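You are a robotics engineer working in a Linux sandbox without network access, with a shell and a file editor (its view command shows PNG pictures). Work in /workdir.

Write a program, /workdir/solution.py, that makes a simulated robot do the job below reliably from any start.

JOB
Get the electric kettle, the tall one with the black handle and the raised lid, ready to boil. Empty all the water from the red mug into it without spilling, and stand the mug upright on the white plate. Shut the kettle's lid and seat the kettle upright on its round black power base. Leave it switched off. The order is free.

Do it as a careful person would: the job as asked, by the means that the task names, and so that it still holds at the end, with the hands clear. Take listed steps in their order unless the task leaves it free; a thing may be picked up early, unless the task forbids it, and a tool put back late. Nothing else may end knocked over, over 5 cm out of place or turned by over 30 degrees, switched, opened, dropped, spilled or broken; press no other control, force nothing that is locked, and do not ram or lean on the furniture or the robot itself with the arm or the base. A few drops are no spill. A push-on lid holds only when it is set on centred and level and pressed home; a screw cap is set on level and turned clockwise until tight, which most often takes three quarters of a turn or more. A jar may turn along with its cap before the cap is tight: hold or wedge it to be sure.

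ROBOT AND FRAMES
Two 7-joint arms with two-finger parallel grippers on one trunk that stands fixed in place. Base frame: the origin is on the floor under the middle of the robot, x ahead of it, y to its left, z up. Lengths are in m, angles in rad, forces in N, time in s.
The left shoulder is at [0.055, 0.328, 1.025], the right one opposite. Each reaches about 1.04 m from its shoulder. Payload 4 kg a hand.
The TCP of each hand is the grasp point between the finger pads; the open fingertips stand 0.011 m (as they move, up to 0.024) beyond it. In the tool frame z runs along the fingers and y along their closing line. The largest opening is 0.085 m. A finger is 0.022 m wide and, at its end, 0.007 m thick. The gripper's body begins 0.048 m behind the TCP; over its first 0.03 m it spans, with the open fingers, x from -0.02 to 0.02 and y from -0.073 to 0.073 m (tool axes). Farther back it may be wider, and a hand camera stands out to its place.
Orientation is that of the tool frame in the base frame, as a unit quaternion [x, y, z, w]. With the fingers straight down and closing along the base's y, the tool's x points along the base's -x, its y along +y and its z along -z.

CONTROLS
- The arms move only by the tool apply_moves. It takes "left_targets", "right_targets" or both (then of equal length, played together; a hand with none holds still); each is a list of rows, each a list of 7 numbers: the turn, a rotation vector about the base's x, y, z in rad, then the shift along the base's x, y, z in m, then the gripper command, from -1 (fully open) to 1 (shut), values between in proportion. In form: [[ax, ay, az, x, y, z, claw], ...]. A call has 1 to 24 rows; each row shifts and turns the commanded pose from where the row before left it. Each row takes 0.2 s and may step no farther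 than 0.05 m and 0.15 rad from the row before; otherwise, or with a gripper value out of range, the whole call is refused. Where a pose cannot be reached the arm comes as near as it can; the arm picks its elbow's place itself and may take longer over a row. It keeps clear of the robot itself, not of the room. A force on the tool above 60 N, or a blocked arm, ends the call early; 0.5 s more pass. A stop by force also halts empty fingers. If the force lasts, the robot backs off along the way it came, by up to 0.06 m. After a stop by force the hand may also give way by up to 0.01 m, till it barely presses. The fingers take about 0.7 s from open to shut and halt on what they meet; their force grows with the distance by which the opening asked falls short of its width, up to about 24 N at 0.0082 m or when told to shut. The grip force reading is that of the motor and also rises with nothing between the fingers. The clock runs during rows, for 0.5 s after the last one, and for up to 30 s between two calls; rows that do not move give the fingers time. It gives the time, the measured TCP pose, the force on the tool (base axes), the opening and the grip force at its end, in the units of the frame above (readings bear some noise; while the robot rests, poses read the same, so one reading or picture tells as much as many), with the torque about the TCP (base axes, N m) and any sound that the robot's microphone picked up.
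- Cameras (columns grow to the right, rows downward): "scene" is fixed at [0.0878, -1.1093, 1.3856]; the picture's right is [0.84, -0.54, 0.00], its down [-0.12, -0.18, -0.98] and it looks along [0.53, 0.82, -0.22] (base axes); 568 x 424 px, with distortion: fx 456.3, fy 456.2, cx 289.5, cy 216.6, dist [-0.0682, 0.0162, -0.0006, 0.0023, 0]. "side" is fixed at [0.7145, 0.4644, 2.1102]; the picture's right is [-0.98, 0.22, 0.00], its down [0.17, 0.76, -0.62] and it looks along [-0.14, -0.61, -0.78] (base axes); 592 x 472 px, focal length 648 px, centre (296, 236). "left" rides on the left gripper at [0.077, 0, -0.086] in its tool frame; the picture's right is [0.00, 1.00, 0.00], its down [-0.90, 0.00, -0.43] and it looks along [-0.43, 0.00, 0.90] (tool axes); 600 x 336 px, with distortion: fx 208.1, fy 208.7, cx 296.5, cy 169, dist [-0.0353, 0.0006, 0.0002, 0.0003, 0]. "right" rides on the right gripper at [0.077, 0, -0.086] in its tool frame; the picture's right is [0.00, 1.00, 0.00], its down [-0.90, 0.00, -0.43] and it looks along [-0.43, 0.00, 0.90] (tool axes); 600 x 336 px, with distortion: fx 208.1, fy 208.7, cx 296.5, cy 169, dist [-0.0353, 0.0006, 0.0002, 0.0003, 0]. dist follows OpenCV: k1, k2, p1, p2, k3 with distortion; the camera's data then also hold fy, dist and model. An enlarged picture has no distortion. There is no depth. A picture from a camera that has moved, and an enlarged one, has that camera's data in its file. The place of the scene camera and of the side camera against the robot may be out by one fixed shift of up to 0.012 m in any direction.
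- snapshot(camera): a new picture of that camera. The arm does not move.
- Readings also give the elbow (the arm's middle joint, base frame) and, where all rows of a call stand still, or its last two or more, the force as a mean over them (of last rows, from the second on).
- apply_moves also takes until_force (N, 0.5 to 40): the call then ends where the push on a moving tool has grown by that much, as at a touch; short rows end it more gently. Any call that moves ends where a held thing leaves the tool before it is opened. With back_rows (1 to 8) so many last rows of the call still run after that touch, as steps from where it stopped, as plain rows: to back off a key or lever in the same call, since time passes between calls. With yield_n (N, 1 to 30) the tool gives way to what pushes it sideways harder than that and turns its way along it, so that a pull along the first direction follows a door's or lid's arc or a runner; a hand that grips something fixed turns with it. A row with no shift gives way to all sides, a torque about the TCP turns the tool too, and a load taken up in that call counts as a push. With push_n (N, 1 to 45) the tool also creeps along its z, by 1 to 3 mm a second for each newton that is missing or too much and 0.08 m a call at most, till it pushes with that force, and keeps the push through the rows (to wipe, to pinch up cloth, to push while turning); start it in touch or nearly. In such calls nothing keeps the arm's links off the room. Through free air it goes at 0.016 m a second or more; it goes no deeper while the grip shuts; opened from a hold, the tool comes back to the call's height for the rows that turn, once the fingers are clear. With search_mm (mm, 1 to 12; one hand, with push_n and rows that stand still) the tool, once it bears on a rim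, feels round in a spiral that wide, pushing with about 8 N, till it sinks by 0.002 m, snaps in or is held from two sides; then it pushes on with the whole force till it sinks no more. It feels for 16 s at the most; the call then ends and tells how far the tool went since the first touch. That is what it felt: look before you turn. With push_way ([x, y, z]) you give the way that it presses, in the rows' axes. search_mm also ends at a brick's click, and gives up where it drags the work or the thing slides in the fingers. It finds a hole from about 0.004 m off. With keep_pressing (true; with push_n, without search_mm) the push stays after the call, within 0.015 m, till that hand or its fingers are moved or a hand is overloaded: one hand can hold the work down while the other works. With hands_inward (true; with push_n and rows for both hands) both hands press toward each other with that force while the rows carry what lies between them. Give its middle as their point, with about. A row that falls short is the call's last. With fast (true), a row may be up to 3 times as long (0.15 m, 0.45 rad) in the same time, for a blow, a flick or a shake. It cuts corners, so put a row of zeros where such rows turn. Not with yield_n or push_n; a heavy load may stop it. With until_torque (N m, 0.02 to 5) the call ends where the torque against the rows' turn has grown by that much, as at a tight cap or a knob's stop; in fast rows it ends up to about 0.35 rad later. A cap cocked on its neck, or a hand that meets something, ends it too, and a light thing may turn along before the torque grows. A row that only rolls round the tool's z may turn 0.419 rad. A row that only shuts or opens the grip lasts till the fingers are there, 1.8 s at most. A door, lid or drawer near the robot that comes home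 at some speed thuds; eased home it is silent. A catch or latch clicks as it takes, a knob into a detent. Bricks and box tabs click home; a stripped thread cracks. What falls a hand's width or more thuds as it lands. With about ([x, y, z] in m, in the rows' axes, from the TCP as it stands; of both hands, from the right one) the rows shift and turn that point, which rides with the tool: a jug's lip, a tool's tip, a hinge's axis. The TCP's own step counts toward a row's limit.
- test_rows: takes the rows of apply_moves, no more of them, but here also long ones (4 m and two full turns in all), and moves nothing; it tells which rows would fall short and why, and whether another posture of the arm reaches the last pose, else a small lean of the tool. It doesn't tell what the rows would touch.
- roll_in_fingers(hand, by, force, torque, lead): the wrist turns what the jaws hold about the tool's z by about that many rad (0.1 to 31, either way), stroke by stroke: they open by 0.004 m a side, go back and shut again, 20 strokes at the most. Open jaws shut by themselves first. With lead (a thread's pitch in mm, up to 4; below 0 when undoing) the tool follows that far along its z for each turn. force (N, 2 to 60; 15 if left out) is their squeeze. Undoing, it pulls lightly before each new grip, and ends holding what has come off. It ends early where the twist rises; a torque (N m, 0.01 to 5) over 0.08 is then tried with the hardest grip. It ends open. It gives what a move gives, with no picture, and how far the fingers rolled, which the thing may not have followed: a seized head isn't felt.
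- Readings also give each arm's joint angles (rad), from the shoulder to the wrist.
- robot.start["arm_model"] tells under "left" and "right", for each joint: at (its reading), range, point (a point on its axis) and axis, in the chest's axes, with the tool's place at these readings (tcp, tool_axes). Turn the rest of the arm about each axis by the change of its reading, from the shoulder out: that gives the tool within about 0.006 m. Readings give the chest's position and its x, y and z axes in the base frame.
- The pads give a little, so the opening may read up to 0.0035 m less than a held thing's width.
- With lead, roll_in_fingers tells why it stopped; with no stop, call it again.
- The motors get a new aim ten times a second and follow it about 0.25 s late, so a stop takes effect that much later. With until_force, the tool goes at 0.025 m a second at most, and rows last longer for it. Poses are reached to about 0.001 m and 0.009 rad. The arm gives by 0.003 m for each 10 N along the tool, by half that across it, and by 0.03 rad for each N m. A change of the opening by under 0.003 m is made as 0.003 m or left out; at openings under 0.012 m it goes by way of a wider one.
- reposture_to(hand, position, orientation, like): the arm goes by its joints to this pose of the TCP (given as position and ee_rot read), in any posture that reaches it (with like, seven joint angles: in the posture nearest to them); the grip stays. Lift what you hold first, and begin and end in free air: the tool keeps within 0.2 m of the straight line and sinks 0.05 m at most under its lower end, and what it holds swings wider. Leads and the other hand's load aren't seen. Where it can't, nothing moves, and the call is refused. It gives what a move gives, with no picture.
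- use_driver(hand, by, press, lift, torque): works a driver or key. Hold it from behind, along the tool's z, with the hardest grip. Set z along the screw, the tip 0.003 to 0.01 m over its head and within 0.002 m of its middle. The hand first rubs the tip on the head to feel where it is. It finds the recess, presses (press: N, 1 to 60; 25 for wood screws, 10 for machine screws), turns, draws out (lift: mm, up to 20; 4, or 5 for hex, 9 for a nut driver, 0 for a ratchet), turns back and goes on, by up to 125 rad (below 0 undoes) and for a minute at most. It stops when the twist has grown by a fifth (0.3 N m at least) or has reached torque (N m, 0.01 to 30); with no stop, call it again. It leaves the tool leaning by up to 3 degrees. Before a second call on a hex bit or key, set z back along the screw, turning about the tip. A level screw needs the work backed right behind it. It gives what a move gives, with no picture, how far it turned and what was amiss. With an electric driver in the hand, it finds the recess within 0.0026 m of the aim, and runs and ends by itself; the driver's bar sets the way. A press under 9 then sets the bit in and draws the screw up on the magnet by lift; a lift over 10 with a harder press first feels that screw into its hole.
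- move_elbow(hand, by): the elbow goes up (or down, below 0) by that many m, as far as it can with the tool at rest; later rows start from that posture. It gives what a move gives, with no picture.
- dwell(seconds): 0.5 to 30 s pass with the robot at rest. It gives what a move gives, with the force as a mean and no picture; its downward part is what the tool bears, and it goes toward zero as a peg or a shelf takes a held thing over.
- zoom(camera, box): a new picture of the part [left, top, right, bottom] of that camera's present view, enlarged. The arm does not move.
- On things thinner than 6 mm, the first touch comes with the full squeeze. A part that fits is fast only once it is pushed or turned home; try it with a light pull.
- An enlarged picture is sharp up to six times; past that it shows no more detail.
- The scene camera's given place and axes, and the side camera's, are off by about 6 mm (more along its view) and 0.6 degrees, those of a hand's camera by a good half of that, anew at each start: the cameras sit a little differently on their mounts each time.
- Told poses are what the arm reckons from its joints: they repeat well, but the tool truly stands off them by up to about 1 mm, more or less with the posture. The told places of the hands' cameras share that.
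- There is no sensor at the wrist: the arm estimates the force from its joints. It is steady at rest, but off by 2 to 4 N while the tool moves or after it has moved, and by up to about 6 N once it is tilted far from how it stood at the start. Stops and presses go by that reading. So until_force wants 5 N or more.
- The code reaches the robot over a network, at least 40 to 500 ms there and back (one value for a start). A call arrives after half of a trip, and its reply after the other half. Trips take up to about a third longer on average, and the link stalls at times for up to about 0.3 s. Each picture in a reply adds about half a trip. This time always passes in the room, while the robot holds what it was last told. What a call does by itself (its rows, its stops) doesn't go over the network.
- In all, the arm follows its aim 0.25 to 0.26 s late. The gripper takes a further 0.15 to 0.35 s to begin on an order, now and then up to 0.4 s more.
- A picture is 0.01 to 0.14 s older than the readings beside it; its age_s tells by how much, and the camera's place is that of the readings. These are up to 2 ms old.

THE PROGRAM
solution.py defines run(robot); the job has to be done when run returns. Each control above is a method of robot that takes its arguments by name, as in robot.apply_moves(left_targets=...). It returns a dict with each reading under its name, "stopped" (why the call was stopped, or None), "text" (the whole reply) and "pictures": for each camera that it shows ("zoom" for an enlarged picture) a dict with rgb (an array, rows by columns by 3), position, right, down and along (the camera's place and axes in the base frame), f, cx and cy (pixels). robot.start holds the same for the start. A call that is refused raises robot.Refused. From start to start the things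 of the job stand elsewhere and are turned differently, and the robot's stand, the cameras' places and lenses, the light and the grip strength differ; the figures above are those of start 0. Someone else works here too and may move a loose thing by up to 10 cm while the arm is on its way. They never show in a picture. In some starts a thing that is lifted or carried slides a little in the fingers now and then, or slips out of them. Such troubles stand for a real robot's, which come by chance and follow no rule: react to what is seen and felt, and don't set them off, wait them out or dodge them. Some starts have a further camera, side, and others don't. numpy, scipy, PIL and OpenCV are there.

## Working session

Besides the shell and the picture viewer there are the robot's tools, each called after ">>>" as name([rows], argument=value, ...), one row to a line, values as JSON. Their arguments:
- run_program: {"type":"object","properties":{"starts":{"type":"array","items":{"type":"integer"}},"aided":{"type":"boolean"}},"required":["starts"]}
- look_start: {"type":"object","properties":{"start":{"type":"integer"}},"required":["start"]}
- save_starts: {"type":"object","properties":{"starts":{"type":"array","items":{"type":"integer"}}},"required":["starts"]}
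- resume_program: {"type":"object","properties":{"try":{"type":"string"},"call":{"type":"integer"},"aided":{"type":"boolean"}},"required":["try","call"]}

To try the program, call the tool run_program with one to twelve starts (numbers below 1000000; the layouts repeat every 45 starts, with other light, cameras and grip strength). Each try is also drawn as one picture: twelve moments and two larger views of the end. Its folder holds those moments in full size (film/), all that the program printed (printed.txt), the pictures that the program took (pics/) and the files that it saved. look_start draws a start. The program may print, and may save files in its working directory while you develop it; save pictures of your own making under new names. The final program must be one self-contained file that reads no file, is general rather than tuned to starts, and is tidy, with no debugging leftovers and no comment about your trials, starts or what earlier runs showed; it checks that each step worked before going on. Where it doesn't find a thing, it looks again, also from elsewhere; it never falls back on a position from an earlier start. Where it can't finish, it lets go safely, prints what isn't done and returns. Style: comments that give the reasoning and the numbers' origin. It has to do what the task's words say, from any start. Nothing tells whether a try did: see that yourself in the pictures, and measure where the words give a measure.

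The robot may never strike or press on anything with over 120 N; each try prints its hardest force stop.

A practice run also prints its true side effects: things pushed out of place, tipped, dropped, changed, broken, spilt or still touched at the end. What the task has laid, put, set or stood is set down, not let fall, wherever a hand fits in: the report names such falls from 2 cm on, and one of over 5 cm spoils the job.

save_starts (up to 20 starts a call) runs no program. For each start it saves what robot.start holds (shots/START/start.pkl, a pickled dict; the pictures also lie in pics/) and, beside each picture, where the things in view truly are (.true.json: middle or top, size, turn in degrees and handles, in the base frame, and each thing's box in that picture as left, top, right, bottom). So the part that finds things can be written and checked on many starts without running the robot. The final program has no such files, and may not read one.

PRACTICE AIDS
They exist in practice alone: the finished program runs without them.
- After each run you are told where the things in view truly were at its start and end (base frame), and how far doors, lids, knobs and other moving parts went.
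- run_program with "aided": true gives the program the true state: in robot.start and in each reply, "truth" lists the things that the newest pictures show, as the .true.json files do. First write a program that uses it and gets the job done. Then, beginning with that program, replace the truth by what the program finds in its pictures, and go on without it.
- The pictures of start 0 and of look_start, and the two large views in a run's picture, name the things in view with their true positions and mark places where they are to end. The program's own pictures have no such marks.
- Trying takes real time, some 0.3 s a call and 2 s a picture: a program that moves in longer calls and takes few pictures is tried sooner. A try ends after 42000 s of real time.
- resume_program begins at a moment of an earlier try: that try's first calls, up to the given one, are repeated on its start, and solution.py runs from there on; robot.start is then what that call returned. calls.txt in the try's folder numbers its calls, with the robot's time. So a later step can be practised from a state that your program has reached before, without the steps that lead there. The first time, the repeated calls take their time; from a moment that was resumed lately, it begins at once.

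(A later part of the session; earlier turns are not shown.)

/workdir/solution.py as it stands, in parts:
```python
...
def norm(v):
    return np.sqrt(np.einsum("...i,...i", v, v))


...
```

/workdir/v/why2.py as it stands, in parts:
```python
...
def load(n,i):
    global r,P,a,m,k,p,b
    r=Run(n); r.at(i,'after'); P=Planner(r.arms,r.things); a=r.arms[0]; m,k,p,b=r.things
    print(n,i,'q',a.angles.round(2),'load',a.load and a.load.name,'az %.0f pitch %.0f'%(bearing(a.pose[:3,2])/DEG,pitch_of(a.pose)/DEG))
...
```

View /workdir/v/b.png

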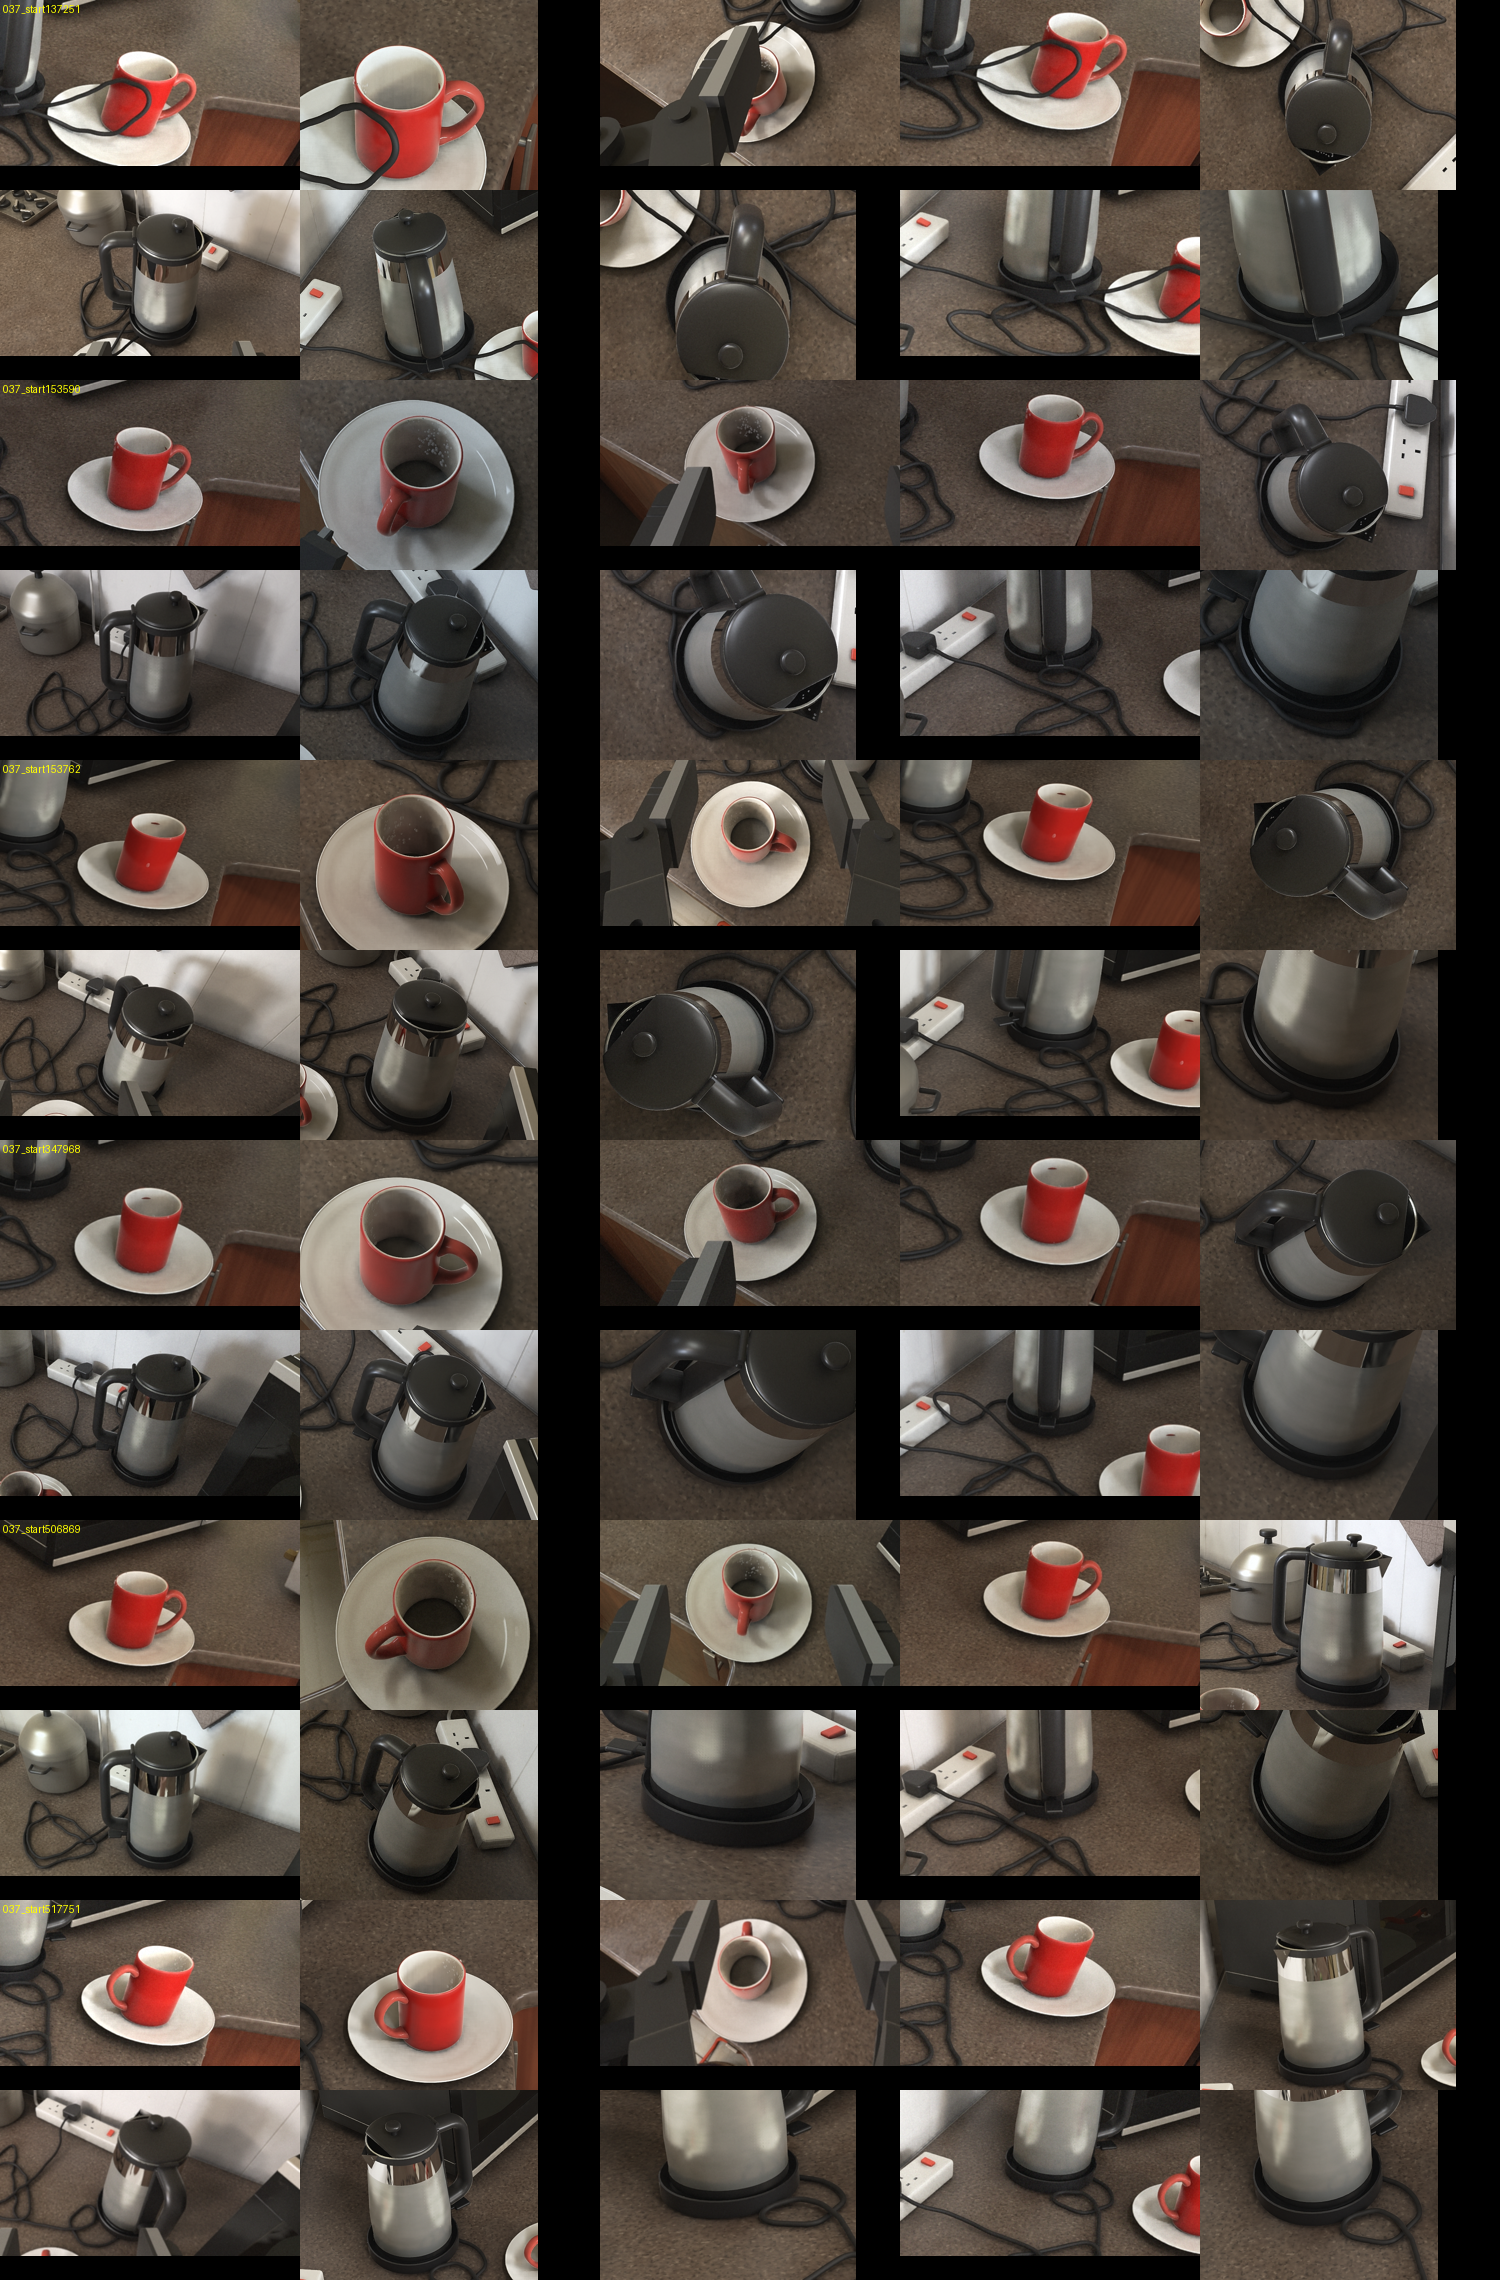

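View /workdir/v/c.png

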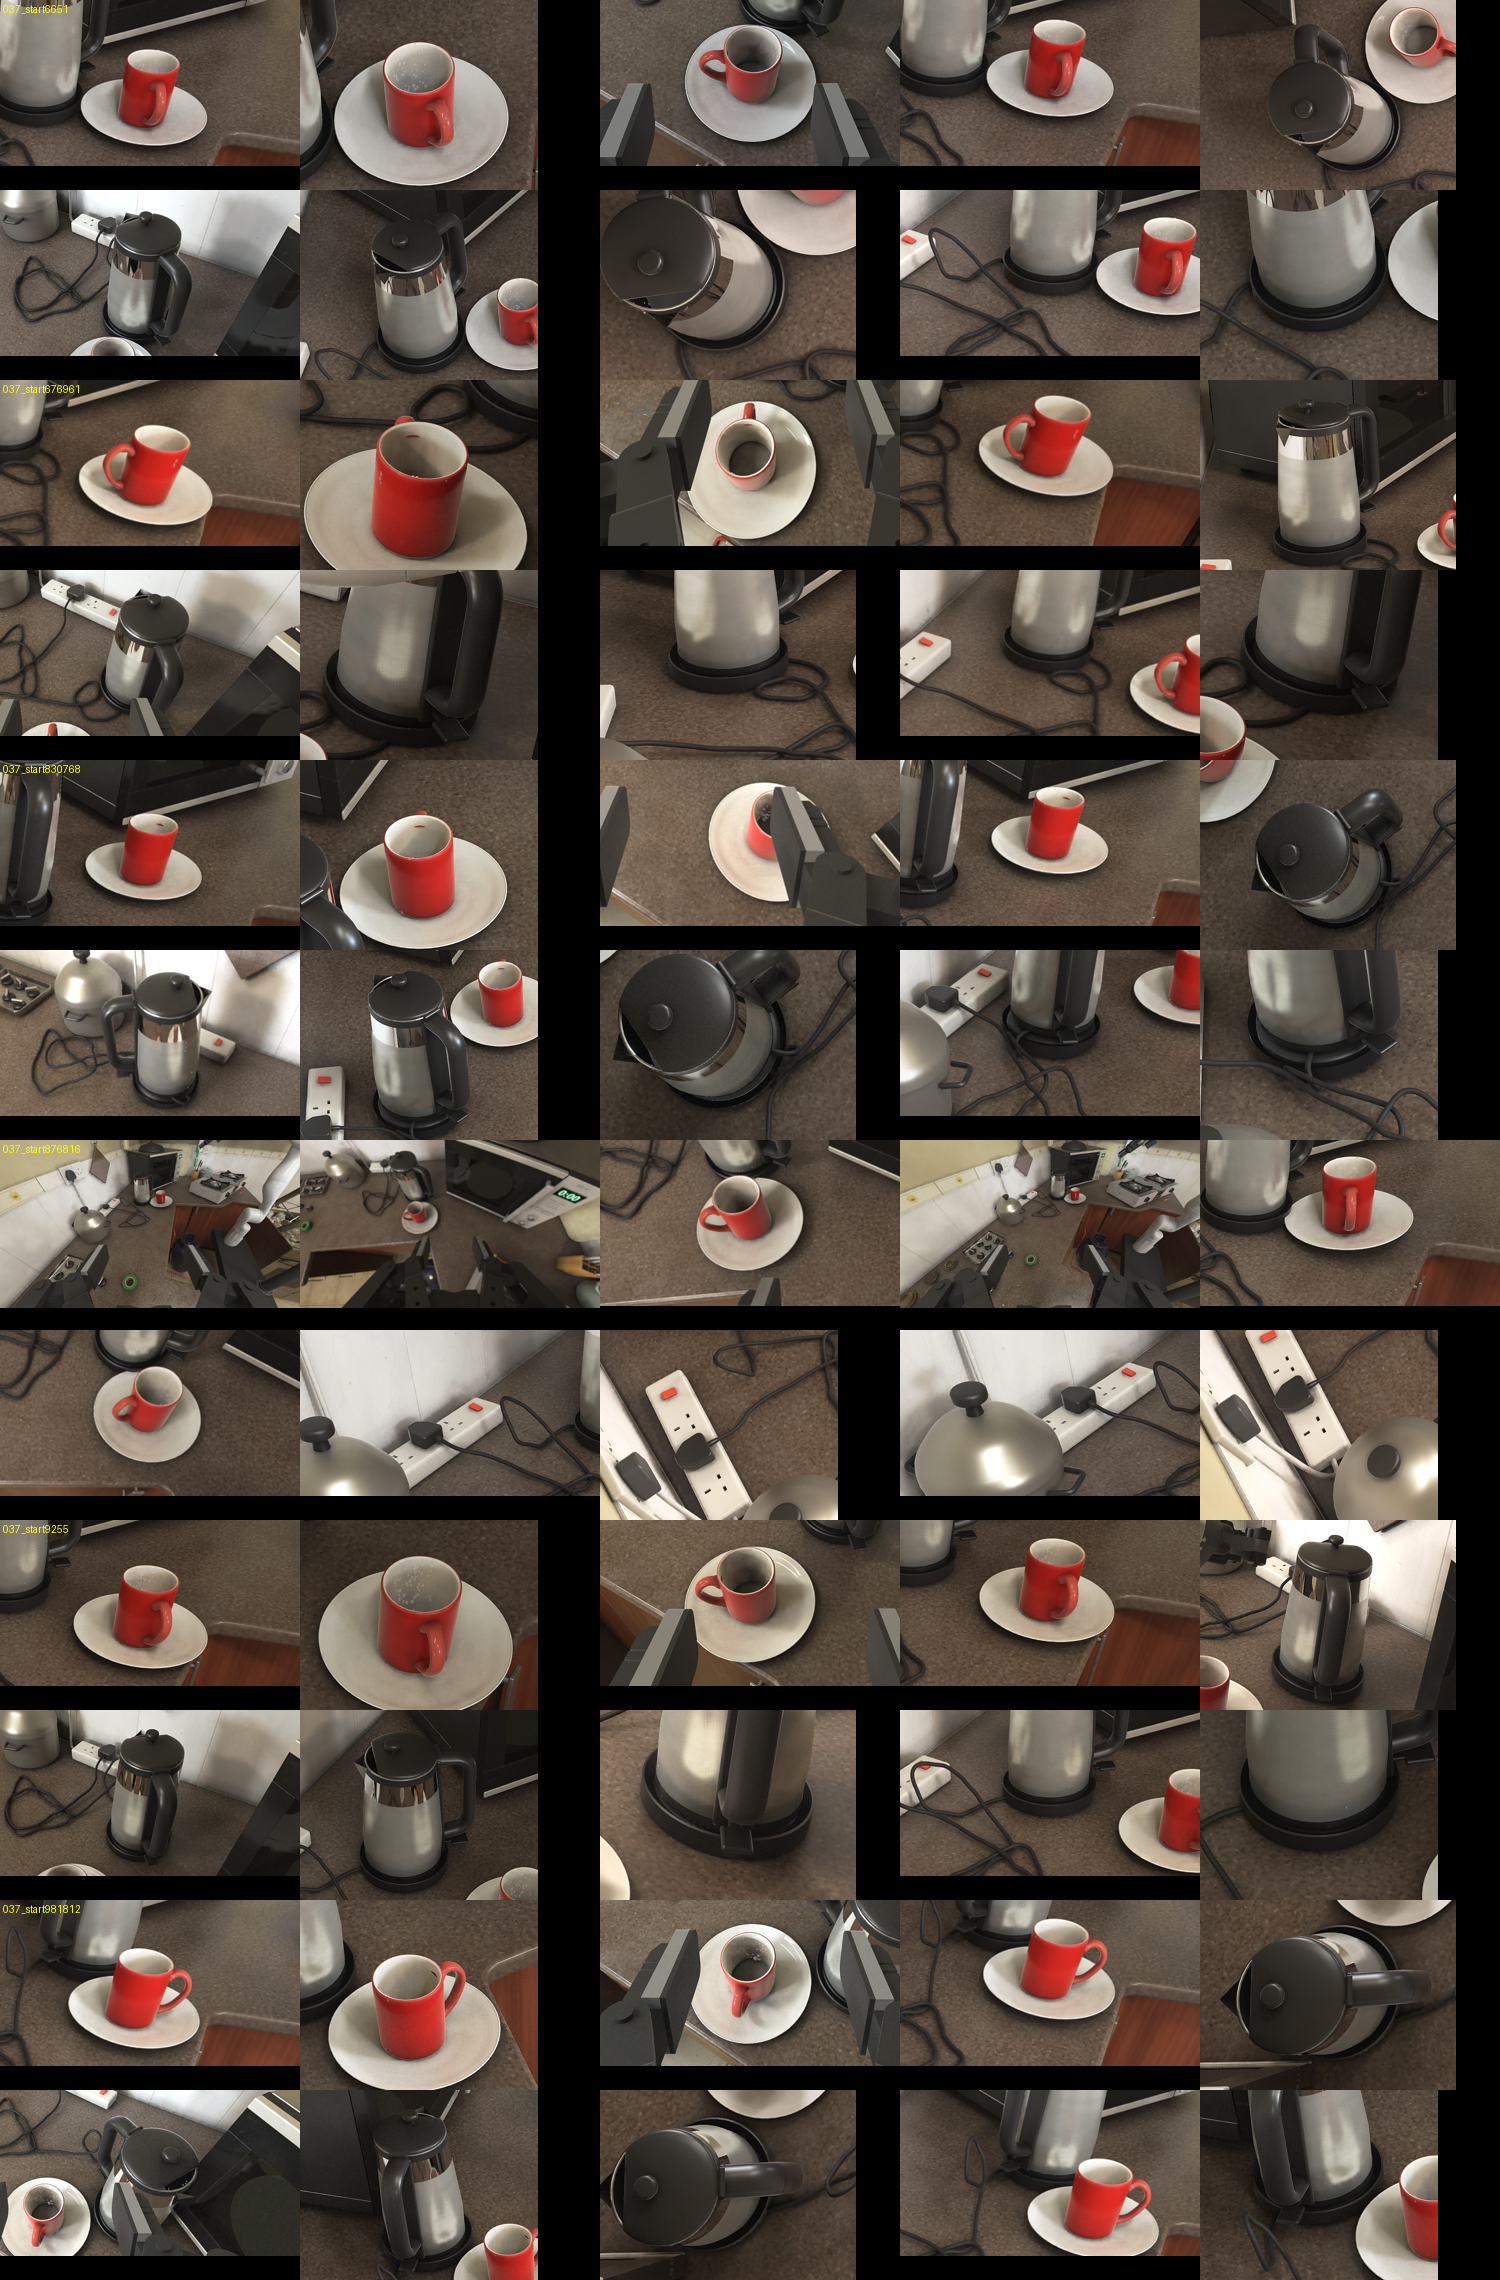

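```bash
cd /workdir; python3 - <<'EOF'
import glob,os,json,numpy as np
from PIL import Image
def views(run,c,n=3):
    out=[]
    for f in sorted(glob.glob(f'runs/{run}/pics/*zoom*.png'),key=lambda f:int(os.path.basename(f).split('_')[0]))[:45]:
        j=json.load(open(f[:-4]+'.json')); P=np.array(c)-j['position']; d=P@j['along']; im=Image.open(f).convert('RGB')
        u=P@j['right']/d*j['f']+j['cx']; v=P@j['down']/d*j['f']+j['cy']; r=.12*j['f']/d
        if abs(u/im.width-.5)<.12 and abs(v/im.height-.5)<.15: out.append((tuple(np.round(j['position'],1)),im.crop((u-r,v-.75*r,u+r,v+.75*r)).resize((480,360)).point(lambda x:255*(x/255)**.6)))
    return list(dict(out).values())[:n]
rows=[views('037_start830768',[.821,-.397,.938]),views('037_start517751',[.762,-.548,.931])]
o=Image.new('RGB',(1440,720))
for r,row in enumerate(rows):
    for k,im in enumerate(row): o.paste(im,(480*k,360*r))
o.save('v/a.png')
E={6651:([.856,-.449,1.155],[.857,-.445,.931]),876816:([.854,-.462,1.155],[.855,-.46,.931]),517751:([.759,-.551,1.155],[.762,-.548,.931]),153762:([.747,-.581,1.155],[.745,-.583,.931]),676961:([.759,-.551,1.155],[.762,-.548,.931]),137251:([.724,-.408,1.161],[.704,-.398,.938]),9255:([.882,-.444,1.155],[.884,-.441,.931]),153590:([.936,-.383,1.155],[.939,-.388,.931]),981812:([.675,-.62,1.155],[.673,-.623,.931]),830768:([.81,-.4,1.171],[.825,-.397,.935]),347968:([.906,-.5,1.155],[.909,-.503,.931]),506869:([.929,-.369,1.155],[.932,-.375,.931])}
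for s,(l,b) in E.items():
    d=np.subtract(l,b); print(s,s%45,'lean %.1f deg, lid %.3f over base'%(np.degrees(np.arctan2(np.hypot(*d[:2]),d[2])),np.linalg.norm(d)))
EOF
md5sum solution.py old/solution_run037.py; grep -c "truth\|pickle\|open(" solution.py; tail -14 solution.py
```

```text
6651 36 lean 1.1 deg, lid 0.224 over base
876816 36 lean 0.6 deg, lid 0.224 over base
517751 26 lean 1.1 deg, lid 0.224 over base
153762 42 lean 0.7 deg, lid 0.224 over base
676961 26 lean 1.1 deg, lid 0.224 over base
137251 1 lean 5.7 deg, lid 0.224 over base
9255 30 lean 0.9 deg, lid 0.224 over base
153590 5 lean 1.5 deg, lid 0.224 over base
981812 2 lean 0.9 deg, lid 0.224 over base
830768 23 lean 3.7 deg, lid 0.236 over base
347968 28 lean 1.1 deg, lid 0.224 over base
506869 34 lean 1.7 deg, lid 0.224 over base
f25404d9409276ee124e88d407d0ed41  solution.py
f25404d9409276ee124e88d407d0ed41  old/solution_run037.py
0
            raise Failed("; ".join(reasons))


def run(robot):
    job = Job(robot)
    open_steps = [job.clear_plate, job.empty_mug, job.place_mug, job.shut_lid, job.seat_kettle]
    try:
        job.work(open_steps)
        print("Done: mug emptied and on the plate, lid shut, kettle on its base.")
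    except Exception as reason:  # whatever the cause, a load must not be left in the air
        print(f"Not done: {', '.join(step.__name__.replace('_', ' ') for step in open_steps)} ({reason}).")
        for arm in job.arms:
            if arm.load:
                job.put_back(arm)
```

View /workdir/v/a.png

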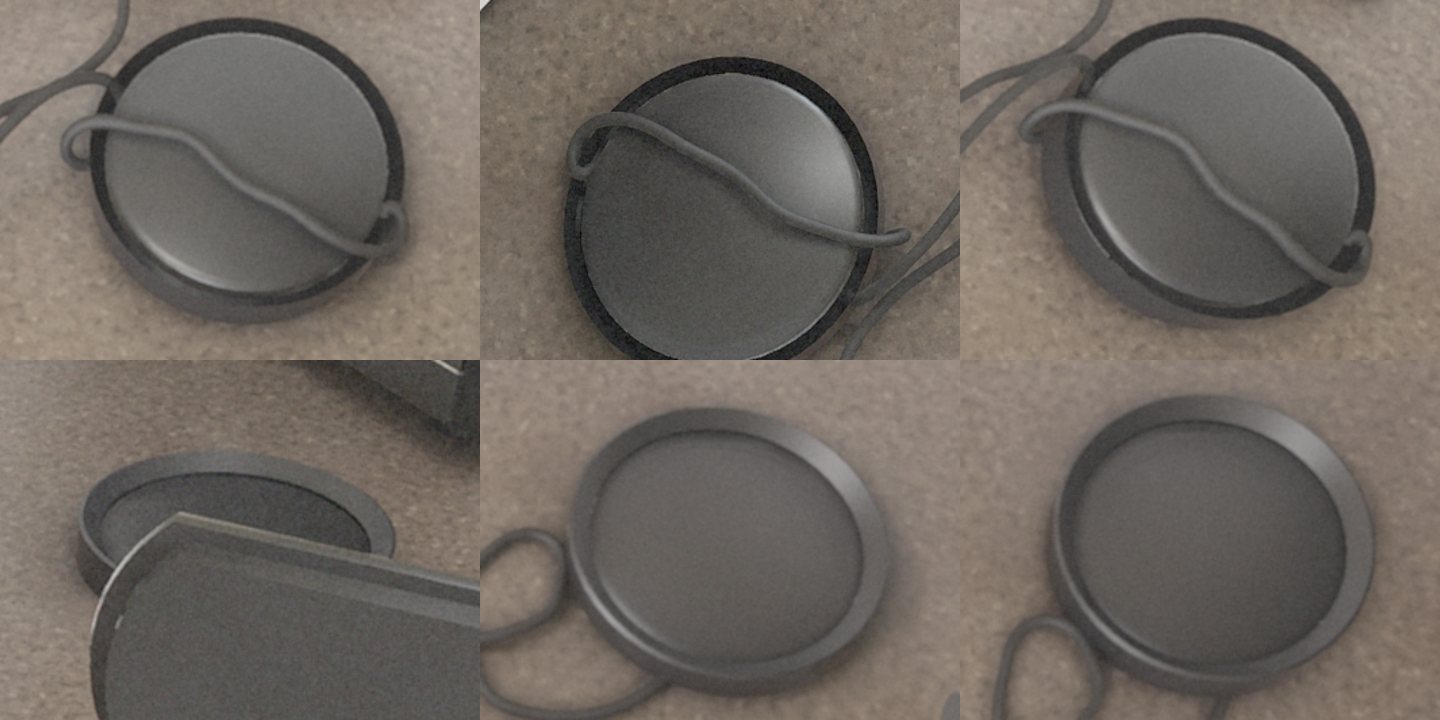

